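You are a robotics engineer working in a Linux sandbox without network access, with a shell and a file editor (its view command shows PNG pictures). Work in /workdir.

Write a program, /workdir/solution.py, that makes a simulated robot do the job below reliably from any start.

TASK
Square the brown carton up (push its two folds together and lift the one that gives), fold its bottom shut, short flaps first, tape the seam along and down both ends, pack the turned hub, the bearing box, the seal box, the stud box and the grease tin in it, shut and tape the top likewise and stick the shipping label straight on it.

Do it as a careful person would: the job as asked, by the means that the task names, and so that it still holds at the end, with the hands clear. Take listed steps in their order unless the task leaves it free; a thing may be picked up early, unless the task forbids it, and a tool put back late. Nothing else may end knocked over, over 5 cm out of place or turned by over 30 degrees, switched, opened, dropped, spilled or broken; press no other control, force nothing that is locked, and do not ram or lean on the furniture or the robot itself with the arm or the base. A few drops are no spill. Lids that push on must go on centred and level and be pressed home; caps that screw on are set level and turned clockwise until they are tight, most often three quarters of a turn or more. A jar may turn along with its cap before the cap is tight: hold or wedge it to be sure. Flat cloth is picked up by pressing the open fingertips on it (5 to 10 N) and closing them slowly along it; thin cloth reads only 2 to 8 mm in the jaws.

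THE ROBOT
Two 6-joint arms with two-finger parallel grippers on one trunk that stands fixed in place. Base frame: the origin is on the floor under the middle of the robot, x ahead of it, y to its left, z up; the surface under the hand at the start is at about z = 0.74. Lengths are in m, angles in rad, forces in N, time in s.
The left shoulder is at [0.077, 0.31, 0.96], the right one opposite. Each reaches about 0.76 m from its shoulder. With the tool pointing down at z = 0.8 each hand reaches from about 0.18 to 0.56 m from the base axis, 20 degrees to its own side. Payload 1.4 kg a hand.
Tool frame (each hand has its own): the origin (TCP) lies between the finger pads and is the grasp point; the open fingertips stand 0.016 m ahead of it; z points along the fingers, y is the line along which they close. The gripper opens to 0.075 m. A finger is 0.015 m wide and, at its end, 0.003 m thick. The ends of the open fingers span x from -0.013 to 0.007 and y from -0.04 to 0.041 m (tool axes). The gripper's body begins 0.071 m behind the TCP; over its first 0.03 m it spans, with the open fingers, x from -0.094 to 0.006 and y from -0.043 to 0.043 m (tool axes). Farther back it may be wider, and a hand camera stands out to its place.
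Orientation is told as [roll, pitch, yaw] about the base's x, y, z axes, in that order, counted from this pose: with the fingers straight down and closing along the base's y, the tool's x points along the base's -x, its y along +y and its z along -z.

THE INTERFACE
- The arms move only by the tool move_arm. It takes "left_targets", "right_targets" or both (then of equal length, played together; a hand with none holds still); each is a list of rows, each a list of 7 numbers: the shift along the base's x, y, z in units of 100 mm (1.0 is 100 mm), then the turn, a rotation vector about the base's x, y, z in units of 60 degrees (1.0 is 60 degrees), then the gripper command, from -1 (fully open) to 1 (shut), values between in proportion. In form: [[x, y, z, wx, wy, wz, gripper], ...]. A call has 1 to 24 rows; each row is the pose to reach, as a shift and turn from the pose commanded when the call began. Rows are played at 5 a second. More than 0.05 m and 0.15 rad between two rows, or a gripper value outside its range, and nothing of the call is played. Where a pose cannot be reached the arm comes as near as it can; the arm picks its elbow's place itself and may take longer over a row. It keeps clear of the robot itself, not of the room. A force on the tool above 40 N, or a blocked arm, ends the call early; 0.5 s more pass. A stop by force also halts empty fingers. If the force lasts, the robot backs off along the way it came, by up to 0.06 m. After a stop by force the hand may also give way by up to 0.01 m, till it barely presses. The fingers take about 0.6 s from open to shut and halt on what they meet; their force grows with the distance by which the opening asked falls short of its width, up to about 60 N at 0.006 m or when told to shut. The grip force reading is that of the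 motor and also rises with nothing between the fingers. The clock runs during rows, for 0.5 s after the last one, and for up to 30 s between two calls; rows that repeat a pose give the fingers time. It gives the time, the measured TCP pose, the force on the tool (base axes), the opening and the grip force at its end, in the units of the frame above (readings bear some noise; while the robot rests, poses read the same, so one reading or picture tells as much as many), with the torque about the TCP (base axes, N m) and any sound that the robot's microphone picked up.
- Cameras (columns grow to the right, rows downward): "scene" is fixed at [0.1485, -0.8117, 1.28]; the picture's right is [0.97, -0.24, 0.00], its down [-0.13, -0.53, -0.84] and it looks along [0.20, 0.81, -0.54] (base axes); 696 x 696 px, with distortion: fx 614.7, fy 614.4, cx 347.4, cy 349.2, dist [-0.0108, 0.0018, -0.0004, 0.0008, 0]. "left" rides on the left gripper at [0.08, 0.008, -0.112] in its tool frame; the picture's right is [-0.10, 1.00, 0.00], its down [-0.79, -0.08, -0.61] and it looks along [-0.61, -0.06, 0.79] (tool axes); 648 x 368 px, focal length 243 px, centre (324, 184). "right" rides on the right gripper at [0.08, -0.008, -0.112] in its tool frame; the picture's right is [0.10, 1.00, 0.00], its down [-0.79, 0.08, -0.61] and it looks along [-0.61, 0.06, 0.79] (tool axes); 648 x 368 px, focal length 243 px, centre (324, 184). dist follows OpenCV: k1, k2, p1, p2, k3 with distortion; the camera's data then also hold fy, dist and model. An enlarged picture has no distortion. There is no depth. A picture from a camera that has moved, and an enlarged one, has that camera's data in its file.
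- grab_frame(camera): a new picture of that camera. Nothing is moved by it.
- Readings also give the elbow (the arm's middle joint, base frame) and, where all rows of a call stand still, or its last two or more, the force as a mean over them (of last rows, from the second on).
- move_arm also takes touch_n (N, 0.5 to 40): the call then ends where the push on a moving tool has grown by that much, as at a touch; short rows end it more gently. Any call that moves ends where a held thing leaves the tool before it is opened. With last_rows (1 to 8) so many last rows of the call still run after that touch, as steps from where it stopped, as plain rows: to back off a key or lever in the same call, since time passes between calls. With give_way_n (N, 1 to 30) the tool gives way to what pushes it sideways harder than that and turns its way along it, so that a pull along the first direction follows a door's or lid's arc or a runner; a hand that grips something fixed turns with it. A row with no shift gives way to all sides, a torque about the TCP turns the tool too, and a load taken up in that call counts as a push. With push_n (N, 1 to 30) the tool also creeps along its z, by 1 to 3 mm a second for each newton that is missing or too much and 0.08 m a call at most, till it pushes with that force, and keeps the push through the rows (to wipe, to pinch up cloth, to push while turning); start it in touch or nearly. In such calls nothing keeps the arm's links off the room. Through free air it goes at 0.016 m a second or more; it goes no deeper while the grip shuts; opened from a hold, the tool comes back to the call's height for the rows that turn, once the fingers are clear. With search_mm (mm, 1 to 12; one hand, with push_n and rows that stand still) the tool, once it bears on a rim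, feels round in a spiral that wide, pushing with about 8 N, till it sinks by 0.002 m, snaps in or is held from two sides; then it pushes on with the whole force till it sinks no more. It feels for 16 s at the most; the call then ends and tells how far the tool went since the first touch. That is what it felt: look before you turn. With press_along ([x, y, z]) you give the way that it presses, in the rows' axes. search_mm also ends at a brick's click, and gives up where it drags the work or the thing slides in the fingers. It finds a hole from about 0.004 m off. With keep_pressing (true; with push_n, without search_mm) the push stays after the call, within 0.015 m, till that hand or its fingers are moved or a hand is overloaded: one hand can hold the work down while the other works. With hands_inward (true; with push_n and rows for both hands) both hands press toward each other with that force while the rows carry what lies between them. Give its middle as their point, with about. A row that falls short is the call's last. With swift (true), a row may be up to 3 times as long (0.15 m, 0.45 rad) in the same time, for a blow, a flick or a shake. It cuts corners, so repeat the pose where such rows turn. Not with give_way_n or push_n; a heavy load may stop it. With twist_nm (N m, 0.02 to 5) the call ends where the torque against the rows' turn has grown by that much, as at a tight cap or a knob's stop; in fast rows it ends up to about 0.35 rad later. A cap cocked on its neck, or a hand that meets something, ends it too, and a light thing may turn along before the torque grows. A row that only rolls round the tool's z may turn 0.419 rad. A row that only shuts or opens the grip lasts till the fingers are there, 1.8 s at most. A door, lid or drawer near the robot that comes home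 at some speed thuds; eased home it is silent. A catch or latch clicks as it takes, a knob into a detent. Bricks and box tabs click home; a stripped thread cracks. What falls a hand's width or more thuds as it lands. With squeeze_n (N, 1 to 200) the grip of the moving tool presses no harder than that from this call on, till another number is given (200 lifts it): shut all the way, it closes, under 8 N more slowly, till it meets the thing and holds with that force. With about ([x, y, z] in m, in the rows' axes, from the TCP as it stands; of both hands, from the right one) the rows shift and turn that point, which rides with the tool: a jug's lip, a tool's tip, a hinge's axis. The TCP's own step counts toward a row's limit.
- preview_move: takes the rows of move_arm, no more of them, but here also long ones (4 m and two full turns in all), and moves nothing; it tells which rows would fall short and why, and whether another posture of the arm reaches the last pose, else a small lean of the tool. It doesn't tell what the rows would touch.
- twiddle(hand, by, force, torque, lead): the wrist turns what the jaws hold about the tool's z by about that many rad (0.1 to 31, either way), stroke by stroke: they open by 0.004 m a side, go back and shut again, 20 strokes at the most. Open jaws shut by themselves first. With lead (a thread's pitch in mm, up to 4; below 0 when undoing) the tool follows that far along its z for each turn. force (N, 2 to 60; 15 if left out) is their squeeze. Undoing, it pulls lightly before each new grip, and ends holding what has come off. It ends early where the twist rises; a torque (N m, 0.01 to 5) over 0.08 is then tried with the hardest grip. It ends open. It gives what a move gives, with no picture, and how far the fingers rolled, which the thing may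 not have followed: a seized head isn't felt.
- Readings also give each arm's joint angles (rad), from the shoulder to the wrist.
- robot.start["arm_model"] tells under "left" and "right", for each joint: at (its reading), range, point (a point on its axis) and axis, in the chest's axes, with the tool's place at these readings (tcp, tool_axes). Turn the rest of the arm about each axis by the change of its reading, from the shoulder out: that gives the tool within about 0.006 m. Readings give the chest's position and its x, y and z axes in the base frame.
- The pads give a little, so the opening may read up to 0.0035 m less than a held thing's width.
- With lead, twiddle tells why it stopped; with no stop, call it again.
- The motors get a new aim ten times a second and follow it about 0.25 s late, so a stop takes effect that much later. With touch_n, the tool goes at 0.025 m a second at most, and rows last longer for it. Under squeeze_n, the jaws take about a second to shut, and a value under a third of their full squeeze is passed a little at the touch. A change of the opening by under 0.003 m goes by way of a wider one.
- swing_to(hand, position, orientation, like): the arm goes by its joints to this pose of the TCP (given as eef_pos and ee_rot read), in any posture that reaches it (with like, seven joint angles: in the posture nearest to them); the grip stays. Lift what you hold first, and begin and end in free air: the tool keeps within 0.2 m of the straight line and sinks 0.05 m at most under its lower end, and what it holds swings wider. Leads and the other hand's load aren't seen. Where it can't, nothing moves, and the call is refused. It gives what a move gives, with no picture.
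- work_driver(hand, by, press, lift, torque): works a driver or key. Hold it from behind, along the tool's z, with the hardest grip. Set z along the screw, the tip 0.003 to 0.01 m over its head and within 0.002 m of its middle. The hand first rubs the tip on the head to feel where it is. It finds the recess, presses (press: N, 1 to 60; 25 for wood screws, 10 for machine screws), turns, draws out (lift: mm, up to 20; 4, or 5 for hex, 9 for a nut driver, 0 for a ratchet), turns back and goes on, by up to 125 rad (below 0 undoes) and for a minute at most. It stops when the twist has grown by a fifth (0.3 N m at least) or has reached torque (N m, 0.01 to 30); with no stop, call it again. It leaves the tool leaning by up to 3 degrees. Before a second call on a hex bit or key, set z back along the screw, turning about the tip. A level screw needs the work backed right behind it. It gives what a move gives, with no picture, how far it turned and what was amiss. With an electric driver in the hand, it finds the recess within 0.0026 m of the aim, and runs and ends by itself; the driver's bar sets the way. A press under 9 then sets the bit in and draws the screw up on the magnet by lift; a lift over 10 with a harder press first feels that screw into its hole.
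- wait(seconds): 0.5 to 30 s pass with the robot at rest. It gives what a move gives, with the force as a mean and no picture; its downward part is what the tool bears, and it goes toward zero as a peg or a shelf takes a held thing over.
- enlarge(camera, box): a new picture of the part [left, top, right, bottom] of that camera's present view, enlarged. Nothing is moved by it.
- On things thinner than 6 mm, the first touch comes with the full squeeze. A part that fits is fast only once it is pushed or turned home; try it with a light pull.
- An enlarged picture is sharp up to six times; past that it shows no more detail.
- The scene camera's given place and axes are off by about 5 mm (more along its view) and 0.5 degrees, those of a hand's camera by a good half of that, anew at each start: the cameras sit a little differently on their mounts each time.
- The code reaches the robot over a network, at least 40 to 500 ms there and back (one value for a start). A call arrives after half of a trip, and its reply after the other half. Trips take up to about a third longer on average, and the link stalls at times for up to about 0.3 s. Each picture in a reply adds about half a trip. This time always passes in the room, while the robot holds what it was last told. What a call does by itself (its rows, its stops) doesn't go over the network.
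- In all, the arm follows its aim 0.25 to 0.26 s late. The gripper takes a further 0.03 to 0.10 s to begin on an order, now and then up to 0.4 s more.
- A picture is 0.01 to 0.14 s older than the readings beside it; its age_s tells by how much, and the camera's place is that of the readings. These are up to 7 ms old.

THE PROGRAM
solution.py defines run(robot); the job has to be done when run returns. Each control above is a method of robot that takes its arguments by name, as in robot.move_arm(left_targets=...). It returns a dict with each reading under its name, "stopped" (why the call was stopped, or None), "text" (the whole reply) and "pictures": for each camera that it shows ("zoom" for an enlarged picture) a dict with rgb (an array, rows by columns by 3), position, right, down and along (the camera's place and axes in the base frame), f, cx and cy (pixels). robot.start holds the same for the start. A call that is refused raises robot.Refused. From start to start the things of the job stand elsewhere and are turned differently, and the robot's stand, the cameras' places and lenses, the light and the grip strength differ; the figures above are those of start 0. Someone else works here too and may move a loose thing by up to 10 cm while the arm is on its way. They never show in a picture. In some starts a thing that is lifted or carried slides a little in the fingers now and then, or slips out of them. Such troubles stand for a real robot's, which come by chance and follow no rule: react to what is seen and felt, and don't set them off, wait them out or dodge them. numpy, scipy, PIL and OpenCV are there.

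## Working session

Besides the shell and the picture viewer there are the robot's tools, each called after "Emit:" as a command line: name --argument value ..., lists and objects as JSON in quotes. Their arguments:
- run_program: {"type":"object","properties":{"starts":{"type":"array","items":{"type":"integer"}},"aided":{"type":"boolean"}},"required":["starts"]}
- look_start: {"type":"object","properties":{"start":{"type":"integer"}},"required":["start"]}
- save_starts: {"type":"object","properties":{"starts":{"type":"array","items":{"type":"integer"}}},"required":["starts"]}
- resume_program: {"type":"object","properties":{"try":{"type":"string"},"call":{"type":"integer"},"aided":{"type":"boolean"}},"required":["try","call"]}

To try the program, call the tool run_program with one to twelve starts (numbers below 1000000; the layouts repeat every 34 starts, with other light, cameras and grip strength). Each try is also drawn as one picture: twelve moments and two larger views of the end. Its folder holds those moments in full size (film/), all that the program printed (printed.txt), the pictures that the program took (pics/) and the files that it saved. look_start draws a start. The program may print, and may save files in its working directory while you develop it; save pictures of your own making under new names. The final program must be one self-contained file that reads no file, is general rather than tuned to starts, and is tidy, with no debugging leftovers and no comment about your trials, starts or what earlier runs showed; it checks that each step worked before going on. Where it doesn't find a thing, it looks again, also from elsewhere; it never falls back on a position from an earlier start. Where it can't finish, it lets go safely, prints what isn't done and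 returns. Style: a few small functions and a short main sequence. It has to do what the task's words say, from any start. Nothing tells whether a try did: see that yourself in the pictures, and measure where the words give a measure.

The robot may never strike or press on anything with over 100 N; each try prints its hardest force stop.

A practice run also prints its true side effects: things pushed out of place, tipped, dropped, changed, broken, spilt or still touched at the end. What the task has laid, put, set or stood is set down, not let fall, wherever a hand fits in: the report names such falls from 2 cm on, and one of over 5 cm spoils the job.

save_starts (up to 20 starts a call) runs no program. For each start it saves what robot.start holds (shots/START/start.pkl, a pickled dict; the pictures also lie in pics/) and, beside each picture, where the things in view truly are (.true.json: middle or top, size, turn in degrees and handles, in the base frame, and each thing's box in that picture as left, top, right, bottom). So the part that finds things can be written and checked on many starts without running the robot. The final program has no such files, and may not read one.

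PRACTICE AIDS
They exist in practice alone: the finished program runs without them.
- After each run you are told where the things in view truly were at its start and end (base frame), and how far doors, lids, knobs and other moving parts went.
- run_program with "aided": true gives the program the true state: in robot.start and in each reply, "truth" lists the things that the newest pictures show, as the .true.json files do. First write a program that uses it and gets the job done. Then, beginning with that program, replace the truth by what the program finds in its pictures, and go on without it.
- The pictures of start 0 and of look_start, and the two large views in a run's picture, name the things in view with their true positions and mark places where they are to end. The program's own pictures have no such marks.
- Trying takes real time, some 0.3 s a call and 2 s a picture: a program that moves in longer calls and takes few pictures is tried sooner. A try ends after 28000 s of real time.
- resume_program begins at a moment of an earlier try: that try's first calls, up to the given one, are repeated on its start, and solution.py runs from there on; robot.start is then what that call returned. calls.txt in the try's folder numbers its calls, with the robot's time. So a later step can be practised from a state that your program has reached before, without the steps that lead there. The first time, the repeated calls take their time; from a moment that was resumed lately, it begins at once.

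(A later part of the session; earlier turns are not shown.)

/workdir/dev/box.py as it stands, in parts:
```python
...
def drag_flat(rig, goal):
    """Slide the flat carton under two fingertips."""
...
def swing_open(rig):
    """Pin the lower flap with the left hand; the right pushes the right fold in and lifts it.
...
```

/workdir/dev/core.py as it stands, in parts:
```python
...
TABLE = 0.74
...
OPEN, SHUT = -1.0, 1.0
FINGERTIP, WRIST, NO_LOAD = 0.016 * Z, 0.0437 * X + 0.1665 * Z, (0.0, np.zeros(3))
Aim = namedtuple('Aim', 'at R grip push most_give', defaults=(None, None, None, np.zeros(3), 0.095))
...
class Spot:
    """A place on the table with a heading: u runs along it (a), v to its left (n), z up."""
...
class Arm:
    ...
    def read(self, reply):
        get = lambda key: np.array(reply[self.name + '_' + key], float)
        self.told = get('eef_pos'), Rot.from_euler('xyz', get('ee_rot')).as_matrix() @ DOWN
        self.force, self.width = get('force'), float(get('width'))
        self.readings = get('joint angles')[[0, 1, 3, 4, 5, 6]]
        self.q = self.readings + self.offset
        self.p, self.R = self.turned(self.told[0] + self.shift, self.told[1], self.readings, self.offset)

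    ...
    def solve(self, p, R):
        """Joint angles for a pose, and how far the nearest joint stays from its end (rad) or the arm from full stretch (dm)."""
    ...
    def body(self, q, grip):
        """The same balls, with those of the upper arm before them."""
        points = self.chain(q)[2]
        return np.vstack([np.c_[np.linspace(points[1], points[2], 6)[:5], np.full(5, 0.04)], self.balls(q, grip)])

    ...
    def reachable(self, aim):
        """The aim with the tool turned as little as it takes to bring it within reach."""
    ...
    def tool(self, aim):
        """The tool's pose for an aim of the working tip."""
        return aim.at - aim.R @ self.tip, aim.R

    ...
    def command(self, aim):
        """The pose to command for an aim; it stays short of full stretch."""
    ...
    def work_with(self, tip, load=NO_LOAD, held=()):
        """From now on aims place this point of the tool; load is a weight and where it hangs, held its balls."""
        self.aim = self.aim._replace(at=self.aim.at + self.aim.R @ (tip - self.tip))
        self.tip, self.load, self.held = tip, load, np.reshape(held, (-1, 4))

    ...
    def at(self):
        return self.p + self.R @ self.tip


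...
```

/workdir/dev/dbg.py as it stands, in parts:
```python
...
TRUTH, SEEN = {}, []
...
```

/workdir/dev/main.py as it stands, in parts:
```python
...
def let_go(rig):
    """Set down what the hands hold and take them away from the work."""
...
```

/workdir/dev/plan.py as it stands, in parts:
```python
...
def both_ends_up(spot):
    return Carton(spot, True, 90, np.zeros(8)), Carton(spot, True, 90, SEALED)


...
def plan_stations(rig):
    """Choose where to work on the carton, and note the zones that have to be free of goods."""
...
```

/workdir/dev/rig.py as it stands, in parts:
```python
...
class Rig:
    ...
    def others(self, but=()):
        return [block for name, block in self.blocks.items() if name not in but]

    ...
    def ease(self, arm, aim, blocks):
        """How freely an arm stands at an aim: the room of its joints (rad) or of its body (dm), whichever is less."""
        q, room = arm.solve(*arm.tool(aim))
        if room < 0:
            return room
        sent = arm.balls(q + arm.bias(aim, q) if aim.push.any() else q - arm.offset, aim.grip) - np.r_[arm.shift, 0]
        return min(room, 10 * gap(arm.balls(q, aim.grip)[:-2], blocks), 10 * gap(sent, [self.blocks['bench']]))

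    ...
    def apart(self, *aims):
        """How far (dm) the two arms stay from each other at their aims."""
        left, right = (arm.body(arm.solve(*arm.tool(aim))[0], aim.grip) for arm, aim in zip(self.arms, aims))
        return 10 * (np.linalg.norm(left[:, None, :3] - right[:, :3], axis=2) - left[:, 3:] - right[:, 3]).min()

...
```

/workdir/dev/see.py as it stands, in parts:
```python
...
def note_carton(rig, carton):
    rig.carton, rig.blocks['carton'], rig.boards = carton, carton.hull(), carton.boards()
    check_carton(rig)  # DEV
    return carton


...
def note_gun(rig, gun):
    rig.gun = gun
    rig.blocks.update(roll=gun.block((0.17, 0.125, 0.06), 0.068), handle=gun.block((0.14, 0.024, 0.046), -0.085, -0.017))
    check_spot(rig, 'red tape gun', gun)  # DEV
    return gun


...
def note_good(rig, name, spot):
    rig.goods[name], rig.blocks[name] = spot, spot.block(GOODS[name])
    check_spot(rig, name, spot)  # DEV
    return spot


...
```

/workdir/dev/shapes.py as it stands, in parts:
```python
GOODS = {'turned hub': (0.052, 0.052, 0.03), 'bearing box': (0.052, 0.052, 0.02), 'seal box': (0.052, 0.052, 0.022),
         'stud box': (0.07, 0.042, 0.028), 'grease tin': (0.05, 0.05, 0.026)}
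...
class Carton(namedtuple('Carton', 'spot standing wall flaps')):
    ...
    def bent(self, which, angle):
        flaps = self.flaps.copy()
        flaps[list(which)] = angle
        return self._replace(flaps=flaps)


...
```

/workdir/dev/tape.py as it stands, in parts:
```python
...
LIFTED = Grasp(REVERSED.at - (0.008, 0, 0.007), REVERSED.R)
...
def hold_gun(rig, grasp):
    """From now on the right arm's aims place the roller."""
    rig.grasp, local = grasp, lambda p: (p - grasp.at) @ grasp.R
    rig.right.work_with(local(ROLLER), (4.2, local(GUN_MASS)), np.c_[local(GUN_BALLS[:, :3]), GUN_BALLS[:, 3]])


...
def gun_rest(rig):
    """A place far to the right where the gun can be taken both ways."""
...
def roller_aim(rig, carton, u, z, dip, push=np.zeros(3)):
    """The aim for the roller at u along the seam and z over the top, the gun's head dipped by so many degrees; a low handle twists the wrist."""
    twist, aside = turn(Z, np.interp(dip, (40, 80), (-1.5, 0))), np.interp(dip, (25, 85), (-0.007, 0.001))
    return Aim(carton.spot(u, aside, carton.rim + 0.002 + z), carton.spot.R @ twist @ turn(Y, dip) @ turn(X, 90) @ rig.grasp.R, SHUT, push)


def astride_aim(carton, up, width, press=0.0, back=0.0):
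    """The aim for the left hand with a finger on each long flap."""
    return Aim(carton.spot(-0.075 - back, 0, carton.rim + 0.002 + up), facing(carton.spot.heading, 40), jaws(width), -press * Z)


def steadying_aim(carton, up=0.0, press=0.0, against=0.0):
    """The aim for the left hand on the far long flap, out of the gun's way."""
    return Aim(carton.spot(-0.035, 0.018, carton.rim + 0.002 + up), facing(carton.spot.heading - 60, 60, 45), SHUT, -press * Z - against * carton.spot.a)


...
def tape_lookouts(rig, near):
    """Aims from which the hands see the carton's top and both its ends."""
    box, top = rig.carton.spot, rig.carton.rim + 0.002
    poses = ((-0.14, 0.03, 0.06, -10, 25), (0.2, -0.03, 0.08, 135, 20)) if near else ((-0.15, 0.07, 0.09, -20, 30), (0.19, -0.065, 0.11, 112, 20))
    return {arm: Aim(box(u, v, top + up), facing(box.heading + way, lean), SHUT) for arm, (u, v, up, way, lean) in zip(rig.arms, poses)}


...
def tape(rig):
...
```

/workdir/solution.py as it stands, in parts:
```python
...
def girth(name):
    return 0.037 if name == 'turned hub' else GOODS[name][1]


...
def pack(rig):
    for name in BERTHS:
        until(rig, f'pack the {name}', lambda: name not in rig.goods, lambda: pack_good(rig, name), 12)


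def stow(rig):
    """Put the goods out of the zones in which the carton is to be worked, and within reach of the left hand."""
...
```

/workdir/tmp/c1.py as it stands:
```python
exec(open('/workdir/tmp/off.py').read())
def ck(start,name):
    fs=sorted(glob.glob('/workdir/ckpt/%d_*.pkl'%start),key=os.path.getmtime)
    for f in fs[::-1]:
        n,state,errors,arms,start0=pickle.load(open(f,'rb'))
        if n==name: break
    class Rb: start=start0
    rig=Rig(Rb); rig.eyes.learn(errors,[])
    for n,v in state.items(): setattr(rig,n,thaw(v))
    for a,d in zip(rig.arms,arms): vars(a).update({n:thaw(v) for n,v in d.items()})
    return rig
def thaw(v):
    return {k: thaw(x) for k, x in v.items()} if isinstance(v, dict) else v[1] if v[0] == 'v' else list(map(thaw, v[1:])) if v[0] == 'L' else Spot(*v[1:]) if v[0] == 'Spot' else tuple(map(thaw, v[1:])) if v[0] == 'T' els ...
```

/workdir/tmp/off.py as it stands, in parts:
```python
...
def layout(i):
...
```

```bash
cd /workdir; cat tmp/off.py; ls ckpt | grep -E '^(327|312|328)_' | tr '\n' ' '; cat dev/dbg.py
```

```text
import sys,pickle,os,json,time,glob
for f in ('core','eyes','rig','shapes','look','see')+tuple(os.environ.get('PARTS','box tape goods label plan').split()): exec(open('/workdir/dev/%s.py'%f).read())
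np.set_printoptions(precision=3,suppress=True,linewidth=200)
log=check_carton=check_spot=lambda *a:None
def wrap(d,p): return (d+p/2)%p-p/2
EDGES=[.22,.22,.37,.32,.27,.32,.32,.27,.32,.22,.27,.27,.27,.22,.22,.32,.22,.32,.27,.22,.32,.22,.32,.27,.32,.32,.27,.27,.32,.32,.32,.27,.27,.27]
import re,collections
KNOWN={}
for _d in sorted(glob.glob('/workdir/runs/0[5-9]*_start*')):
    try: _m=re.findall(r'^table \[(.*)\] \[(.*)\]',open(_d+'/trace.txt').read(),re.M)
    except OSError: continue
    if _m: KNOWN[int(_d.split('start')[1])%34]=[float(x) for x in (_m[-1][0]+' '+_m[-1][1]).split()]
for _i,_v in KNOWN.items(): EDGES[_i]=_v[0]
def truth(i):
    T={}
    for c in ('scene','left','right'): T.update({v['name']:v for v in json.load(open('/workdir/shots/%d/pics/000_%s.true.json'%(i,c)))['things']})
    for d in glob.glob('/workdir/runs/047_start%d/survey.pkl'%(i+34)): T.update(pickle.load(open(d,'rb'))[2])
    return T
def layout(i):
    st=pickle.load(open('/workdir/shots/%d/start.pkl'%i,'rb'))
    class Rb: start=st
    rig=Rig(Rb); T=truth(i); rig.goods={}; e=EDGES[i]
    if 'brown carton' in T: c=T['brown carton']; base=Spot(c['centre'],c['yaw'])
    else:
        c=T['brown carton back wall']['centre']; base=Spot((c[0],c[1]+.15),-90)
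    note_carton(rig,flat_carton(base))
    g=T.get('red tape gun'); note_gun(rig,Spot(g['centre'],g['yaw']) if g else Spot((base.at[0]+.04,base.at[1]-.39),5)); rig.gun_home=rig.gun
    l=T['shipping label']; note_label(rig,Spot(l['centre'],wrap(l['yaw']+90,180)))
    for k in GOODS:
        if k in T: note_good(rig,k,Spot(T[k]['centre'],T[k]['yaw']))
    rig.low,rig.high=vec(e,-.95),vec(e+(.34 if i==0 else .38 if i==10 else .42),.35)
    if i in KNOWN: rig.high=vec(*KNOWN[i][2:])
    rig.blocks['table'] = Block(vec(rig.low[0] + 0.4, 0, TABLE - 0.1), np.eye(3), vec(0.4, 1, 0.1))
    rig.blocks['leaflet'] = Block(vec(rig.high[0] + 0.145, 0, TABLE + 0.1), turn(Y, 20), vec(0.1, 1, 0.18))
    return rig
312_1282.50.pkl 312_1341.40.pkl 312_1411.80.pkl 312_245.30.pkl 312_344.80.pkl 312_40.80.pkl 312_424.60.pkl 312_471.70.pkl 312_536.50.pkl 312_712.90.pkl 312_762.00.pkl 327_237.70.pkl 327_49.30.pkl 328_219.70.pkl 328_356.50.pkl 328_40.50.pkl 328_403.10.pkl 328_430.70.pkl 328_489.80.pkl 328_631.40.pkl 328_678.10.pkl 

# ---- development only ----
import os, time, json, pickle, glob
np.set_printoptions(precision=3, suppress=True, linewidth=200)
_log = open('trace.txt', 'a')
TRUTH, SEEN = {}, []
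def log(*a):
    print(*a, file=_log, flush=True)
def _trace(self, arm, reply):
    extra = [k + ':' + str(reply[k])[:80] for k in reply if not k.startswith(('left_', 'right_', 'chest')) and k not in ('truth', 'pictures', 'text', 'time', 'stopped') and 'joints allow' not in k and 'stop' not in k]
    f = lambda v, k=1: ','.join('%d' % round(x * k) for x in v)
    log(arm.name[0].upper(), 't%.0f' % reply['time'], 'at', f(arm.at, 1000), 'e', f(arm.at - arm.aim.at, 1000),
        'd', f(np.degrees(rotvec(arm.R @ arm.aim.R.T))), 'F', f(arm.force), 'w%.1f' % (1000 * arm.width), 'c%d/%d' % (1000 * np.linalg.norm(arm.sent[0] - arm.p), np.degrees(np.linalg.norm(rotvec(arm.sent[1] @ arm.R.T)))), reply['stopped'] or '', *extra)
Rig.trace = _trace
def last_pic():
    return os.path.basename(max(glob.glob('pics/*.png') or ['p/0_-'], key=lambda f: (int(f.split('/')[1].split('_')[0]), f)))[:-4]
def start_no():
    return int(os.getcwd().rsplit('start', 1)[1].split('_')[0])
def wrap(d, p): return (d + p / 2) % p - p / 2
class Spy:
    def __init__(self, robot): self.r, self.start, self.Refused, self.t = robot, robot.start, robot.Refused, robot.start['time']
    def __getattr__(self, name):
        def call(**k):
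            r = getattr(self.r, name)(**k); self.t = r.get('time', self.t)
            if name in ('move_arm',): TRUTH.clear()
            for t in r.get('truth') or []: TRUTH[t['name'].replace('brown carton ', '')] = t
            return r
        return call
_view = Eyes.view
def _view2(self, picture, holder=None):
    with open('views.pkl', 'ab') as f:
        pickle.dump((last_pic(), {k: v for k, v in picture.items() if k != 'rgb'}, holder and holder.name, {k: v for k, v in RIG.reply.items() if k.startswith(('left_', 'right_', 'time'))}, self.errors, [a.held for a in self.arms], getattr(RIG, 'carton', None) and (RIG.carton.spot.at, RIG.carton.spot.heading, *RIG.carton[1:]), dict(TRUTH)), f)
    return _view(self, picture, holder)
Eyes.view = _view2
def nows():
    return ' '.join('%s=%d' % (''.join(w[0] for w in k.split()), round(v['now'])) for k, v in sorted(TRUTH.items()) if 'now' in v and abs(v['now']) > 2 and k not in ('back wall', 'right wall'))
def check_carton(rig):
    c, t = rig.carton, TRUTH.get('brown carton'); e = ''
    if t:
        sn, co = sincos(c.wall)
        front = c.base(0, 0) if not c.standing else c.spot(-.075 * co, -.0735 * sn) if c.flaps[4] < 45 else c.spot(0, .0735)
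        e = 'err %d,%d,%.0f' % (*((front - t['centre']) @ c.spot.R * 1000)[:2].round(), wrap(c.spot.heading - t['yaw'], 180)) + (' tilt %s' % t.get('tilt') if abs(wrap(t.get('tilt', 0), 90)) > 2 else '')
    log('##', last_pic()[:3], '%.3f,%.3f,%.0f w%.0f' % (*c.spot.at[:2], c.spot.heading, c.wall), c.flaps[:4].round().astype(int), e, nows())
def check_spot(rig, name, s):
    t = TRUTH.get(name)
    log('#', name[:8], '%.3f,%.3f,%.0f' % (*s.at[:2], s.heading), 'err %d,%d,%.0f' % (*((s.at - t['centre']) * 1000)[:2].round(), wrap(s.heading - t['yaw'], 1 if name in ROUND else 90)) if t else '')
def true_pitch(axes):
    g = TRUTH.get('red tape gun')
    if g:
        v = (np.array(g['centre']) - g['handles'][0]) @ axes
        return 'T%.1f' % -np.degrees(np.arctan2(v[2], v[0]))
def in_box(c):
    w = [np.array(TRUTH[k]['centre']) for k in ('left wall', 'right wall') if k in TRUTH]; t = TRUTH.get('brown carton')
    mid = np.mean(w, axis=0) if len(w) == 2 else t['centre'] - .0785 * c.spot.n if t else c.spot.at
    return str(len(w)) + ' ' + ' '.join('%s %d,%d,%d t%d' % (k[:3], *((TRUTH[k]['centre'] - mid) @ c.spot.R * 1000)[:2].round(), 1000 * (TRUTH[k]['centre'][2] - TABLE), TRUTH[k]['tilt']) for k in BERTHS if k in TRUTH and np.linalg.norm(TRUTH[k]['centre'] - mid) < .12)
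def shot(rig, tag, p, size=.45):
    rig.eyes.close_up(p, size); log('shot', last_pic()[:3], tag, nows())
def freeze(v):
    return ('L', *map(freeze, v)) if isinstance(v, list) else ('Spot', v.at, v.heading) if isinstance(v, Spot) else (type(v).__name__, *map(freeze, v)) if isinstance(v, tuple) and hasattr(v, '_fields') else {k: freeze(x) for k, x in v.items()} if isinstance(v, dict) else ('T', *map(freeze, v)) if isinstance(v, tuple) else ('v', v)
def thaw(v):
    return {k: thaw(x) for k, x in v.items()} if isinstance(v, dict) else v[1] if v[0] == 'v' else list(map(thaw, v[1:])) if v[0] == 'L' else Spot(*v[1:]) if v[0] == 'Spot' else tuple(map(thaw, v[1:])) if v[0] == 'T' else globals()[v[0]](*map(thaw, v[1:]))
def checkpoint(rig, k, name):
    rig.note(rig.robot.wait(seconds=0.5))
    state = {n: freeze(v) for n, v in vars(rig).items() if n not in ('robot', 'left', 'right', 'arms', 'reply', 'eyes')}
    pickle.dump((name, state, rig.eyes.errors, [{n: freeze(v) for n, v in vars(a).items()} for a in rig.arms], rig.start0), open('/workdir/ckpt/%d_%.2f.pkl' % (start_no(), rig.robot.t), 'wb'))
    log('=====', name, 't=%.2f' % rig.robot.t, 'cpu %.0f' % time.process_time(), time.strftime('%T'))
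def resumed(robot):
    global RIG
    s = robot.start
    if s['time'] < 1:
        RIG = Rig(Spy(robot)); RIG.start0 = {k: v for k, v in s.items() if k != 'truth'}
        pickle.dump(RIG.start0, open('start.pkl', 'wb'))
        return RIG, None
    f = min(glob.glob('/workdir/ckpt/%d_*.pkl' % start_no()), key=lambda f: abs(float(f.split('_')[-1][:-4]) - s['time']))
    name, state, errors, arms, start0 = pickle.load(open(f, 'rb')); log('resume', f, name, s['time'])
    spy = Spy(robot); spy.start = start0; pickle.dump(start0, open('start.pkl', 'wb'))
    RIG = rig = Rig(spy); rig.eyes.learn(errors, [])
    for n, v in state.items(): setattr(rig, n, thaw(v))
    for a, d in zip(rig.arms, arms): vars(a).update({n: thaw(v) for n, v in d.items()})
    rig.note(s)
    return rig, name
def run_steps(robot, steps):
    rig, name = resumed(robot)
    names = [n for n, _ in steps]
    for k, (n, step) in list(enumerate(steps))[names.index(name) if name else 0:]:
        try:
            if k and n != name: checkpoint(rig, k, n)
        except Exception as e: log('===== ', n, 'ckpt failed', repr(e))
        try: step(rig)
        except Exception as e:
            import traceback; log('note FAIL', n, repr(e), [(f.name, f.lineno) for f in traceback.extract_tb(e.__traceback__)][2:]); print('FAIL', n, repr(e)[:100]); let_go(rig); return
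    try: checkpoint(rig, 99, 'end')
    except Exception: log('===== end')
```

```bash
cd /workdir; cat dev/label.py dev/see.py; cat tmp/p2_0700.txt | head -40
```

```text
def pinch_aim(label, z, style, back=0.0, width=0.0):
    """The aim for jaws over and under the label's near end."""
    faced = facing(label.heading + style[0], *style[1:])
    return Aim(label(-0.035, 0, z) - back * unit(faced[:, 2] * (1, 1, 0)), faced, jaws(width))


def label_style(rig, carton):
    """How the left hand can both take the label and lay it on the carton, and how easy that is."""
    L, berth = rig.left, carton.spot.moved(0, LABEL_BERTH)
    near, shut = rig.others(('label', 'feeder', 'carton')), carton.bent(range(4), 90).hull()

    def eases(style):
        yield from (rig.ease(L, pinch_aim(rig.label, LABEL_HEIGHT + up, style, back, 0.03), near + [shut]) for up, back in ((0, 0), (0, 0.035), (0.07, 0.03)))
        yield from (rig.ease(L, pinch_aim(berth, carton.rim + 0.006, style, back), near) for back in (0, 0.04))
    return best_of([(off, lean, roll) for off in (0, -15, 15, -30) for lean in (75, 68, 82) for roll in (-90, 90)], eases, 0.07)


def take_label(rig):
    """Pinch the end that juts out and peel the label off its feeder."""
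    L, before = rig.left, rig.label
    park(rig, rig.right)
    rig.travel({L: Aim(before(-0.06, 0, 0.17), facing(heading(before.at - L.shoulder), 35), OPEN)})
    label = see_label(rig, before)
    rig.pinch, ease = label_style(rig, rig.carton)
    log('note pinch', rig.pinch, ease)  # DEV
    aim = lambda up, *how: pinch_aim(label, LABEL_HEIGHT + up, rig.pinch, *how)
    rig.travel({L: aim(0.015, 0.035, 0.03)})
    for back in (0.028, 0):
        rig.follow({L: [aim(0, back, 0.03)]}, speed=0.05)
        rig.settle(L)
    rig.go(L, grip=SHUT, hold=3)
    L.work_with(FINGERTIP, NO_LOAD, [(0, 0, z, 0.035) for z in (0.04, 0.08)])
    rig.follow({L: [aim(0.07, 0.035)]}, speed=0.04)


def lay_label(rig):
    """Lay the label on the far long flap, pin it with the right hand and draw the left one out from under it."""
    L, R = rig.arms
    aim = lambda up, *how: pinch_aim(berth, top + up, rig.pinch, *how)
    top, berth = rig.carton.rim + 0.003, rig.carton.spot.moved(0, LABEL_BERTH)
    watch = Aim(berth(0.07, 0, top + 0.11), facing(berth.heading + 150, 15), SHUT)
    goal = berth = arrive(rig, {L: aim(0.07), R: watch}).spot.moved(0, LABEL_BERTH)
    rig.follow({L: [aim(0.052)]}, speed=0.1)
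    rig.settle(L)
    seen = see_held_label(rig, berth, top + 0.052)
    berth = Spot(goal.at - (seen(-0.035) - berth(-0.035)), 2 * goal.heading - seen.heading)
    for up in (0.045, 0.025, 0.012, 0.004):
        rig.follow({L: [aim(up)]}, speed=0.04)
        rig.settle(L, within=0.002, tries=1)
    rig.follow({R: [Aim(goal(0.025, 0, top + 0.02))]}, speed=0.1)
    rig.settle(R, within=0.002)
    rig.follow({R: [Aim(goal(0.025, 0, top), push=-7 * Z)]}, speed=0.04, hold=2)
    L.work_with(FINGERTIP)
    rig.follow({L: [aim(0.007, 0, 0.008)]}, hold=2)
    rig.follow({L: [aim(0.007, 0.045, 0.008)]}, speed=0.03)
    rig.follow({L: [aim(0.06, 0.07, 0.008)], R: [Aim(goal(0.025, 0, top + 0.02))]}, speed=0.1)
    park(rig, L)


def inspect_label(rig):
    way = heading(rig.carton.spot.at - rig.right.shoulder)
    rig.travel({rig.right: Aim(Spot(rig.carton.spot(0, LABEL_BERTH), way)(-0.04, 0, rig.carton.rim + 0.11), facing(way, 12), SHUT)})
    return see_laid_label(rig)


def smooth_label(rig, label):
    """Stroke the label down from its middle to both ends, along its middle and along its edges."""
    R = rig.right
    faced = facing(heading(label.at - R.shoulder), 25)
    for v in (0, -0.021, 0.021):
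        for way in (-1, 1):
            aim = lambda u, up, press=0: Aim(label(u * way, v, rig.carton.rim + 0.003 + up), faced, SHUT, -press * Z)
            rig.follow({R: [aim(0, 0.015)]}, speed=0.1)
            rig.settle(R, within=0.003)
            rig.follow({R: [aim(0, 0, 8), aim(0.02, 0, 8), aim(0.05, 0, 8), aim(0.05, 0.015)]}, speed=0.04)


def stick_label(rig):
    def lay():
        if not len(rig.left.held):
            bring(rig, station)
            take_label(rig)
        lay_label(rig)
        done.add('laid')

    def smooth():
        smooth_label(rig, inspect_label(rig))
        done.add('smoothed')
    done, station = set(), labelling_station(rig)[0]
    until(rig, 'lay the label on the carton', lambda: 'laid' in done, lay, 4)
    until(rig, 'smooth the label down', lambda: 'smoothed' in done, smooth, 3)
    askew = inspect_label(rig).heading - rig.carton.spot.heading
    if abs(askew) > 8:
        raise Stuck(f'the label is {abs(askew):.0f} degrees askew')


LOOKOUTS = (((0.30, 0.22, 0.99, -5, 0, 0), (0.28, -0.52, 0.98, -15, 0, 0)),
            ((0.42, 0.16, 0.95, -65, 15, 0), (0.38, -0.42, 0.95, 60, 15, 0)),
            ((0.33, 0.02, 0.95, -35, 15, 35), (0.32, -0.30, 0.93, 0, 25, -30)),
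            ((0.30, 0.30, 1.00, 0, 10, 0), (0.32, -0.06, 0.97, 25, 5, -10)),
            ((0.38, 0.20, 1.00, -15, 30, 0), (0.36, -0.49, 1.00, -32, 30, 0)))


def look_round(rig, up=0.0):
    """Views of the whole table from several sides; a hand that holds something stays where it is."""
    views = []
    for poses in LOOKOUTS:
        free = {arm: Aim(vec(*pose[:3]) + up * Z, facing(*pose[3:]), OPEN) for arm, pose in zip(rig.arms, poses) if not len(arm.held)}
        rig.travel(free)
        views += [rig.eyes.hand(arm) for arm in free]
    return views + [rig.eyes.fixed()]


def seek(rig, what, finder, at, arms):
    """What a finder makes of the views from here, or else of views from all round."""
    for up in (None, 0.06, 0.1):
        if up and any(arm.aim.push.any() for arm in rig.arms):
            raise Upset(f'the {what} is hidden')
        views = look_round(rig, up) if up else [rig.eyes.close_up(at)] + [rig.eyes.hand(arm) for arm in arms]
        if what != 'carton':
            if up:
                note_carton(rig, find_carton(views, [rig.carton], False) or rig.carton)
            for view in views:
                for name in {'carton', *['roll', 'handle'] * (what in GOODS)} & set(rig.blocks):
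                    view.hide(cuboid(rig.blocks[name]))
        found = finder(views)
        if found is not None:
            return found
    raise Stuck(f'the {what} is not to be seen')


def note_carton(rig, carton):
    rig.carton, rig.blocks['carton'], rig.boards = carton, carton.hull(), carton.boards()
    check_carton(rig)  # DEV
    return carton


def see_carton(rig, *guesses):
    guesses = guesses or (rig.carton,)
    middle, loose = guesses[0].spot(0, 0, guesses[0].middle), np.any([guess.flaps[:4] != rig.carton.flaps[:4] for guess in guesses], axis=0)
    return note_carton(rig, seek(rig, 'carton', lambda views: find_carton(views, guesses, loose), middle, rig.arms))


def note_gun(rig, gun):
    rig.gun = gun
    rig.blocks.update(roll=gun.block((0.17, 0.125, 0.06), 0.068), handle=gun.block((0.14, 0.024, 0.046), -0.085, -0.017))
    check_spot(rig, 'red tape gun', gun)  # DEV
    return gun


def see_gun(rig, guess):
    def finder(views):
        views[1].doubt[2] = 0.009
        if len(views) > 3:
            return find_gun(views, table_places(0.02), range(-180, 180, 15))
        return find_gun(views, around(guess, 0.13, 0.015), guess.heading + np.arange(-45, 46, 15))
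    return note_gun(rig, seek(rig, 'tape gun', finder, guess.at, [rig.right]))


def note_label(rig, label):
    rig.label = label
    rig.blocks.update(feeder=label.block((0.123, 0.126, 0.079), 0.036), label=label.block((0.034, 0.066, 0.079), -0.035))
    check_spot(rig, 'shipping label', label.moved(degrees=-90))  # DEV
    return label


def see_label(rig, guess):
    finder = lambda views: find_label(views, around(guess, 0.12, 0.012), guess.heading + np.arange(-30, 31, 15))
    return note_label(rig, seek(rig, 'label', finder, guess.at, [rig.left]))


def label_views(rig, at):
    held, rig.left.held = rig.left.held, rig.left.held[:0]
    views = [rig.eyes.close_up(at, 0.3), rig.eyes.hand(rig.right)]
    rig.left.held = held
    return views


def see_held_label(rig, guess, z):
    """Where the label hangs over the table, as the left hand holds its near end at a height."""
    label, quality = fit_label(label_views(rig, guess(0, 0, z)), guess, z, 26, 8)
    log('note held label q%.2f' % quality, ((label.at - guess.at) @ guess.R * 1000).round(), round(label.heading - guess.heading, 1)); check_spot(rig, 'shipping label', label.moved(degrees=-90))  # DEV
    if quality < 0.25:
        rig.left.work_with(FINGERTIP)
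        raise Upset('the label is not in the hand')
    return label


def see_laid_label(rig):
    guess, z = see_carton(rig).spot.moved(0, LABEL_BERTH), rig.carton.rim + 0.002
    label, quality = fit_label(label_views(rig, guess(0, 0, z)), guess, z, 0, 1)
    log('note laid label q%.2f' % quality, ((label.at - guess.at) @ guess.R * 1000).round(), round(label.heading - guess.heading, 1), TRUTH.get('shipping label'), TRUTH.get('brown carton', {}).get('yaw'))  # DEV
    if quality < 0.3:
        raise Stuck('the label is not to be seen on the carton')
    return label


def note_good(rig, name, spot):
    rig.goods[name], rig.blocks[name] = spot, spot.block(GOODS[name])
    check_spot(rig, name, spot)  # DEV
    return spot


def open_places(rig, places, but=()):
    """Those of the places that lie on the free table and on no known thing."""
    return clear_of(within(places, rig.low + 0.015, rig.high - (0.045, 0.015)), rig.others(('table', 'label', *but)))


def see_good(rig, name, guess, arm):
    def finder(views):
        places = around(guess, 0.13, 0.008) if len(views) < 4 else table_places(0.012)
        return find_good(views, name, open_places(rig, places, [name]))
    return note_good(rig, name, seek(rig, name, finder, guess.at, [arm]))


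def take_stock(rig, views):
    """Set the cameras and arms right by the flat carton's outline and find all things; tells whether all were found."""
    carton, found = find_flat(views)
    log('flat q %.2f' % found.quality)  # DEV
    if found.quality < 0.55:
        return False
    views = rig.eyes.learn(found.errors, views)
    rig.note(rig.reply)
    for arm in rig.arms:
        arm.reset(OPEN)
    gun = find_gun(views, table_places(0.02), range(-180, 180, 15))
    label = find_label(views, table_places(0.015), range(-45, 46, 15))
    if gun is None or label is None:
        return False
    note_carton(rig, carton), note_gun(rig, gun), note_label(rig, label)
    rig.low, rig.high = free_table(views, carton.spot, [carton.hull(), label.block((0.15, 0.12, 0.07), 0.02)])
    rig.blocks['table'] = Block(vec(rig.low[0] + 0.4, 0, TABLE - 0.1), np.eye(3), vec(0.4, 1, 0.1))
    rig.blocks['leaflet'] = Block(vec(rig.high[0] + 0.145, 0, TABLE + 0.1), turn(Y, 20), vec(0.1, 1, 0.18))
    log('table', rig.low, rig.high)  # DEV
    for name in PAINT:
        spot = find_good(views, name, open_places(rig, table_places(0.012), [name]))
        if spot is None:
            return False
        note_good(rig, name, spot)
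    return True


def survey(rig):
    first = [rig.eyes.view(rig.robot.start['pictures'][name], arm) for name, arm in (('scene', None), ('left', rig.left), ('right', rig.right))]
    if not (take_stock(rig, first + look_round(rig)) or any(take_stock(rig, look_round(rig, up)) for up in (0.0, 0.04))):
        raise Stuck('not all things of the job are to be seen')
0 .22 .41,-.17,-90 e.02 | .41,-.17,-85 e.06 | .38,-.20,-50 e.06 | 4s
1 .22 .43,-.19,-110 e.07 | .41,-.17,-85 e.06 | .38,-.20,-50 e.06 | 2s
2 .37 .52,-.23,-110 e.03 | .50,-.17,-75 e-.03 | .47,-.20,-42 e-.01 | lab .49,-.14,-42 e.03 36s
3 .32 .47,-.17,-90 e.07 | .45,-.17,-75 e.05 | .46,-.16,-42 e.06 | 20s
4 .27 .41,-.31,-110 e-.00 | .37,-.21,-85 e.06 | .40,-.22,-50 e.06 | 9s
5 .32 .47,-.17,-110 e.07 | .45,-.17,-75 e.05 | .46,-.16,-42 e.06 | 21s
6 .32 .47,-.25,-110 e-.00 | .45,-.17,-75 e.05 | .46,-.16,-42 e.06 | lab .46,-.18,-42 e.06 17s
7 .27 .43,-.17,-90 e.07 | .41,-.17,-85 e.06 | .40,-.22,-50 e.06 | 1s
8 .32 .47,-.23,-110 e.07 | .45,-.17,-75 e.05 | .46,-.16,-42 e.06 | 18s
9 .21 .39,-.23,-80 e-.03 | .41,-.17,-75 e.06 | .38,-.20,-50 e.06 | 6s
10 .31 .50,-.27,-120 e.06 | .44,-.17,-75 e.05 | .45,-.18,-42 e.06 | 20s
11 .22 .43,-.17,-90 e.07 | .41,-.17,-85 e.06 | .38,-.20,-50 e.06 | 1s
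12 .27 .43,-.25,-110 e.07 | .41,-.17,-85 e.06 | .40,-.22,-50 e.06 | 3s
13 .22 .43,-.17,-90 e.07 | .41,-.17,-85 e.06 | .38,-.20,-50 e.06 | 1s
14 .22 .43,-.17,-90 e.07 | .41,-.17,-85 e.06 | .38,-.20,-50 e.06 | 1s
15 .32 .47,-.17,-100 e.07 | .45,-.17,-75 e.05 | .46,-.16,-42 e.06 | 22s
16 .22 .43,-.17,-90 e.07 | .41,-.17,-85 e.06 | .38,-.20,-50 e.06 | 1s
17 .36 .51,-.19,-100 e.07 | .49,-.17,-75 e.00 | .48,-.16,-42 e-.00 | lab .48,-.16,-42 e.02 39s
18 .32 .51,-.29,-120 e-.03 | .45,-.17,-75 e.05 | .46,-.16,-42 e.06 | 17s
19 .22 .43,-.21,-90 e.07 | .39,-.19,-85 e.06 | .38,-.20,-50 e.06 | 4s
20 .31 .46,-.25,-110 e.04 | .44,-.19,-75 e.05 | .45,-.18,-42 e.06 | 18s
21 .22 .41,-.27,-120 e.07 | .37,-.25,-75 e.06 | .38,-.20,-50 e.06 | 24s
22 .31 .48,-.31,-110 e-.14 | .44,-.21,-75 e.05 | .45,-.18,-42 e.06 | 13s
23 .27 .43,-.19,-100 e.07 | .41,-.17,-85 e.06 | .40,-.22,-50 e.06 | 2s
24 .32 .51,-.29,-120 e-.03 | .45,-.23,-75 e.02 | .46,-.16,-42 e.06 | 17s
25 .27 .43,-.17,-90 e.07 | .41,-.17,-85 e.06 | .40,-.22,-50 e.06 | 1s
26 .27 .43,-.17,-90 e.07 | .41,-.17,-85 e.06 | .40,-.22,-50 e.06 | 1s
27 .27 .43,-.15,-80 e.07 | .41,-.17,-85 e.06 | .40,-.22,-50 e.06 | 1s
28 .32 .47,-.19,-90 e.07 | .45,-.17,-75 e.05 | .46,-.16,-42 e.06 | 22s
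29 .27 .43,-.17,-90 e.07 | .41,-.17,-85 e.06 | .40,-.22,-50 e.06 | 1s
30 .27 .43,-.17,-90 e.07 | .41,-.17,-85 e.06 | .40,-.22,-50 e.06 | 1s
31 .32 .47,-.17,-90 e.07 | .45,-.17,-75 e.05 | .46,-.16,-42 e.06 | 30s
32 .27 .43,-.23,-110 e.07 | .41,-.17,-85 e.06 | .40,-.22,-50 e.06 | 3s
33 .27 .43,-.17,-90 e.07 | .41,-.17,-85 e.06 | .40,-.22,-50 e.06 | 1s

real	3m20.122s
user	6m18.892s
sys	0m0.394s
```

```bash
cd /workdir; cat > tmp/t3.py <<'EOF'
exec(open('/workdir/tmp/c1.py').read())
exec(open('/workdir/dev/main.py').read())
# dry run of the changed motion code with a fake robot that goes where it is told
shot=lambda *a:None; last_pic=lambda:''; true_pitch=lambda *a:''; in_box=lambda *a:''; TRUTH={}
def fake(rig):
    def play(aims,**o):
        for a,v in aims.items():
            worst=0
            for x in v:
                x=a.reachable(x); c=a.command(x); worst=max(worst,np.linalg.norm(c[0]-a.tool(x)[0]))
            a.aim=a.reachable(v[-1]); a.p,a.R=a.tool(a.aim); a.q=a.solve(a.p,a.R)[0]; a.width=WIDTH[0]
            if worst>.06: print('   cmd',a.name,round(worst,3))
    rig.play=play
    rig.robot.wait=lambda **k:None
    rig.robot.Refused=KeyError
    rig.eyes.hand=lambda *a:None; rig.eyes.close_up=lambda *a:None
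    return rig
WIDTH=[.02]
see_good=lambda rig,n,g,a: note_good(rig,n,g); see_carton=lambda rig,*g: note_carton(rig,g[0] if g else rig.carton)
see_gun=lambda rig,g: note_gun(rig,g); gun_droop=lambda rig:0
log=lambda *a: print(*a) if a[0] in('hook','move','note','gun tow') else None
rig=fake(ck(327,'square')); print(rig.carton.wall)
plan_stations(rig); print(rig.opening.at,rig.opening.heading)
drag_flat(rig,rig.opening); swing_open(rig); print(rig.carton.wall); 
rig.floors=(TABLE+.003,TABLE)
swing_open(rig); print(rig.carton.wall)
rig=fake(ck(312,'tape'))
aligned=lambda v,s:v
res=iter([.5,1,1,.5,1,1]+[1]*9); taped_share=lambda *a: next(res)
fold_longs=lambda rig:None
_h=hold_flaps
def hold_flaps(rig): print('hold'); _h(rig)
tape(rig); print('taped',list(res))
rig=fake(ck(328,'room')); rig.gun_rest=gun_rest(rig); note_gun(rig,rig.gun_rest); plan_stations(rig)
_tg=take_good
def take_good(rig,arm,name,*a): WIDTH[0]=girth(name); _tg(rig,arm,name,*a)
_lg=lower_good; fails=[1]
def lower_good(rig,arm,aim,over):
    r=_lg(rig,arm,aim,over)
    if fails: fails.pop(); return False
    return r
stow(rig); print('stowed',{k:v.at[:2].round(2) for k,v in rig.goods.items()})
rig=fake(ck(312,'pack'))
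pack(rig); print('packed',rig.goods)
let_go(rig); print('ok')
EOF
OMP_NUM_THREADS=1 timeout 550 python3 tmp/t3.py 2>&1 | tail -60
```

```text
1.9314821974175003
[ 0.43 -0.29  0.74] -120.0
hook 28.0 pin 33.0 -45.0 0 0.08
   cmd left 0.097
   cmd left 0.096
   cmd left 0.096
12
hook 23.0 pin 38.0 -75.0 0.04 0.08
   cmd left 0.073
   cmd left 0.093
   cmd left 0.093
   cmd left 0.093
   cmd left 0.094
75
hold
   cmd left 0.079
   cmd left 0.079
   cmd left 0.079
   cmd left 0.067
   cmd left 0.086
   cmd left 0.088
   cmd left 0.087
   cmd left 0.077
hold
   cmd left 0.079
   cmd left 0.079
   cmd left 0.079
   cmd left 0.067
   cmd left 0.086
   cmd left 0.088
   cmd left 0.087
   cmd left 0.077
taped [1, 1, 1, 1, 1, 1]
move left bearing box 0 0.1
move left bearing box 0 0.1
move left stud box 35 0.1
move left turned hub 0 0.1
stowed {'stud box': array([0.46, 0.22]), 'seal box': array([0.38, 0.15]), 'bearing box': array([0.36, 0.24]), 'grease tin': array([0.62, 0.03]), 'turned hub': array([0.48, 0.14])}
move left turned hub 52 -0.64
move left seal box 0 0.1
move left turned hub 0 0.1
move left bearing box 0 0.1
move left seal box 0 0.1
move left stud box 0 0.1
move left grease tin 0 0.1
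packed {}
ok
```

```bash
cd /workdir; cat tmp/p2.py; cat > tmp/t4.py <<'EOF'
exec(open('/workdir/tmp/c1.py').read())
# room at planned taping stations
for i,st in ((0,(.38,-.2,-50)),(4,(.40,-.22,-50)),(3,(.46,-.16,-42)),(10,(.45,-.18,-42)),(2,(.47,-.2,-42)),(17,(.48,-.16,-42)),(6,(.46,-.16,-42)),(22,(.45,-.18,-42)),(9,(.38,-.2,-50))):
    rig=layout(i); L,R=rig.arms
    for k in GOODS: rig.blocks.pop(k,None)
    for carton in both_ends_up(Spot(st[:2],st[2])):
        note_carton(rig,carton.bent(range(4),90))
        out=[]
        for near in (False,True):
            g=tape_lookouts(rig,near); g={a:a.reachable(v) for a,v in g.items()}
            out+= [round(rig.ease(a,v,rig.others(('roll','handle'))),2) for a,v in g.items()]+[round(rig.apart(g[L],g[R]),2),'|']
        hold_gun(rig,LIFTED)
        out+=[round(rig.apart(astride_aim(carton,.002,.03),roller_aim(rig,carton,*p)),2) for p in ((0,.012,78),(0,.012,85))]
        out+=[round(rig.apart(Aim(carton.spot(-.03,.12,carton.rim+.05),steadying_aim(carton).R,SHUT),roller_aim(rig,carton,*p)),2) for p in ((-.025,.012,68),(-.05,.012,55))]
        out+=[round(rig.ease(R,roller_aim(rig,carton,*p),rig.others(('carton','roll','handle'))),2) for p in ((.08,.012,82),(.055,.012,78),(0,.012,78),(-.025,.012,68))]
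        R.work_with(FINGERTIP); rig.grasp=None
        print(i,round(carton.rim,3),*out)
EOF
OMP_NUM_THREADS=1 python3 tmp/t4.py
```

```text
exec(open('tmp/off.py').read())
import multiprocessing as mp
def one(i):
    global log
    out=[]; log=lambda *a: out.append(' '.join(map(str,a)))
    rig=layout(i); t=time.time()
    rig.rest=gun_rest(rig); note_gun(rig,rig.rest); out.clear()
    plan_stations(rig); zones=rig.zones
    pickle.dump(([(s.at,s.heading) for s in (rig.rest,rig.opening,rig.folding,rig.taping)],[tuple(z) for z in zones]),open('tmp/plan_%d.pkl'%i,'wb'))
    for k in GOODS: rig.blocks.pop(k,None)
    note_carton(rig,both_ends_up(rig.taping)[1].bent(range(4),90)); s,e=labelling_station(rig)
    return '%d %.2f %s lab %.2f,%.2f,%.0f e%.2f %.0fs'%(i,rig.low[0],' '.join(out)[5:],*s.at[:2],s.heading,e,time.time()-t) if s.off(rig.taping)>.001 or e<.06 else '%d %.2f %s %.0fs'%(i,rig.low[0],' '.join(out)[5:],time.time()-t)
if __name__=='__main__':
    ids=list(map(int,sys.argv[1:])) or range(34)
    with mp.Pool(2) as p:
        for r in p.imap(one,ids): print(r.replace('0.','.'),flush=True)
0 0.167 0.56 0.14 2.52 | 0.56 0.34 1.93 | 0.43 0.55 0.91 0.86 0.73 0.87 0.88 0.79
0 0.093 0.85 0.24 2.55 | 0.84 0.12 1.97 | 0.43 0.55 0.93 0.94 0.73 0.67 0.58 0.48
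4 0.167 0.51 0.32 2.47 | 0.46 0.25 1.86 | 0.43 0.55 0.91 0.83 0.68 0.8 0.92 0.8
4 0.093 0.81 0.17 2.47 | 0.79 0.07 1.87 | 0.43 0.55 0.91 0.86 0.68 0.73 0.62 0.5
3 0.167 0.53 0.06 2.48 | 0.52 0.08 1.92 | 0.43 0.55 0.91 0.83 0.73 0.83 0.96 0.95
3 0.093 0.83 0.1 2.56 | 0.81 0.09 1.93 | 0.43 0.55 0.91 0.88 0.73 0.83 0.83 0.67
10 0.167 0.53 0.09 2.4 | 0.49 0.05 1.81 | 0.43 0.55 0.92 0.86 0.68 0.78 0.9 0.91
10 0.093 0.83 0.05 2.45 | 0.8 0.06 1.81 | 0.43 0.55 0.92 0.9 0.68 0.78 0.8 0.62
2 0.167 0.38 0.08 2.32 | 0.25 0.12 1.74 | 0.43 0.55 0.94 0.85 0.64 0.72 0.83 0.94
2 0.093 0.78 0.05 2.36 | 0.61 0.11 1.74 | 0.43 0.55 0.93 0.85 0.64 0.72 0.83 0.66
17 0.167 0.5 0.07 2.49 | 0.44 0.1 1.93 | 0.43 0.55 0.91 0.82 0.73 0.83 0.95 0.99
17 0.093 0.8 0.04 2.54 | 0.78 0.09 1.95 | 0.43 0.55 0.91 0.83 0.73 0.83 0.9 0.72
6 0.167 0.54 0.06 2.48 | 0.52 0.08 1.92 | 0.43 0.55 0.91 0.83 0.73 0.83 0.96 0.94
6 0.093 0.83 0.09 2.56 | 0.81 0.09 1.92 | 0.43 0.55 0.91 0.88 0.73 0.83 0.83 0.67
22 0.167 0.53 0.09 2.4 | 0.49 0.05 1.81 | 0.43 0.55 0.92 0.86 0.68 0.78 0.9 0.91
22 0.093 0.83 0.05 2.45 | 0.8 0.06 1.81 | 0.43 0.55 0.92 0.9 0.68 0.78 0.8 0.62
9 0.167 0.56 0.14 2.52 | 0.56 0.33 1.94 | 0.43 0.55 0.91 0.86 0.73 0.87 0.88 0.79
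9 0.093 0.86 0.25 2.55 | 0.85 0.12 1.98 | 0.43 0.55 0.93 0.93 0.73 0.67 0.58 0.48
```

```bash
cd /workdir; cat > tmp/t5.py <<'EOF'
exec(open('/workdir/tmp/c1.py').read())
for i,st in ((0,(.38,-.2,-50)),(2,(.47,-.2,-42))):
    rig=layout(i); L,R=rig.arms
    for carton in both_ends_up(Spot(st[:2],st[2])):
        hold_gun(rig,LIFTED)
        for p in ((0,.012,85),(0,.012,82),(0,.012,78),(0.01,.012,78),(0.03,.012,78)):
          o=[]
          for sent in (0,1):
            aims=astride_aim(carton,.002,.03,13),roller_aim(rig,carton,*p,-8*Z)
            B=[a.body(a.solve(*(a.command(x) if sent else a.tool(x)))[0],x.grip) for a,x in zip(rig.arms,aims)]
            D=np.linalg.norm(B[0][:,None,:3]-B[1][:,:3],axis=2)-B[0][:,3:]-B[1][:,3]
            n=len(R.held); gun=np.arange(12,12+n); rest=[k for k in range(len(B[1])) if k not in gun]
            k=np.unravel_index(D[:,gun].argmin(),D[:,gun].shape); j=np.unravel_index(D[:,rest].argmin(),D[:,rest].shape)
            o+=['gun %.3f'%D[:,gun].min(),tuple(map(int,k)),'arm %.3f'%D[:,rest].min(),tuple(map(int,j))]
          print(i,round(carton.rim,3),p,*o)
        R.work_with(FINGERTIP); rig.grasp=None
EOF
OMP_NUM_THREADS=1 python3 tmp/t5.py; grep -n "roll(\[(0.08" -A5 old/dev_0650/tape.py
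```

```text
0 0.167 (0, 0.012, 85) gun 0.055 (17, 6) arm 0.068 (11, 21) gun 0.070 (11, 6) arm 0.095 (11, 28)
0 0.167 (0, 0.012, 82) gun 0.050 (17, 6) arm 0.058 (11, 21) gun 0.064 (11, 6) arm 0.084 (11, 28)
0 0.167 (0, 0.012, 78) gun 0.043 (16, 6) arm 0.046 (11, 21) gun 0.054 (11, 5) arm 0.068 (11, 28)
0 0.167 (0.01, 0.012, 78) gun 0.052 (16, 6) arm 0.053 (11, 21) gun 0.063 (11, 5) arm 0.077 (11, 28)
0 0.167 (0.03, 0.012, 78) gun 0.072 (16, 6) arm 0.068 (11, 21) gun 0.082 (11, 5) arm 0.094 (11, 21)
0 0.093 (0, 0.012, 85) gun 0.055 (17, 6) arm 0.068 (11, 21) gun 0.078 (11, 6) arm 0.099 (11, 28)
0 0.093 (0, 0.012, 82) gun 0.050 (17, 6) arm 0.058 (11, 21) gun 0.072 (11, 5) arm 0.087 (11, 28)
0 0.093 (0, 0.012, 78) gun 0.043 (16, 6) arm 0.046 (11, 21) gun 0.060 (11, 14) arm 0.071 (11, 28)
0 0.093 (0.01, 0.012, 78) gun 0.052 (16, 6) arm 0.053 (11, 21) gun 0.069 (11, 14) arm 0.080 (11, 28)
0 0.093 (0.03, 0.012, 78) gun 0.072 (16, 6) arm 0.068 (11, 21) gun 0.089 (11, 14) arm 0.097 (11, 21)
2 0.167 (0, 0.012, 85) gun 0.055 (17, 6) arm 0.068 (11, 21) gun 0.067 (11, 6) arm 0.096 (11, 28)
2 0.167 (0, 0.012, 82) gun 0.050 (17, 6) arm 0.058 (11, 21) gun 0.060 (11, 6) arm 0.084 (11, 28)
2 0.167 (0, 0.012, 78) gun 0.043 (16, 6) arm 0.045 (11, 21) gun 0.049 (11, 5) arm 0.069 (11, 28)
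2 0.167 (0.01, 0.012, 78) gun 0.052 (16, 6) arm 0.052 (11, 21) gun 0.059 (11, 5) arm 0.077 (11, 28)
2 0.167 (0.03, 0.012, 78) gun 0.072 (16, 6) arm 0.068 (11, 21) gun 0.078 (11, 6) arm 0.093 (11, 21)
2 0.093 (0, 0.012, 85) gun 0.055 (17, 6) arm 0.068 (11, 21) gun 0.074 (11, 6) arm 0.099 (11, 28)
2 0.093 (0, 0.012, 82) gun 0.050 (17, 6) arm 0.058 (11, 21) gun 0.067 (11, 6) arm 0.087 (11, 28)
2 0.093 (0, 0.012, 78) gun 0.043 (16, 6) arm 0.045 (11, 21) gun 0.056 (11, 5) arm 0.071 (11, 28)
2 0.093 (0.01, 0.012, 78) gun 0.052 (16, 6) arm 0.052 (11, 21) gun 0.066 (11, 5) arm 0.080 (11, 28)
2 0.093 (0.03, 0.012, 78) gun 0.072 (16, 6) arm 0.068 (11, 21) gun 0.086 (11, 6) arm 0.096 (11, 21)
```

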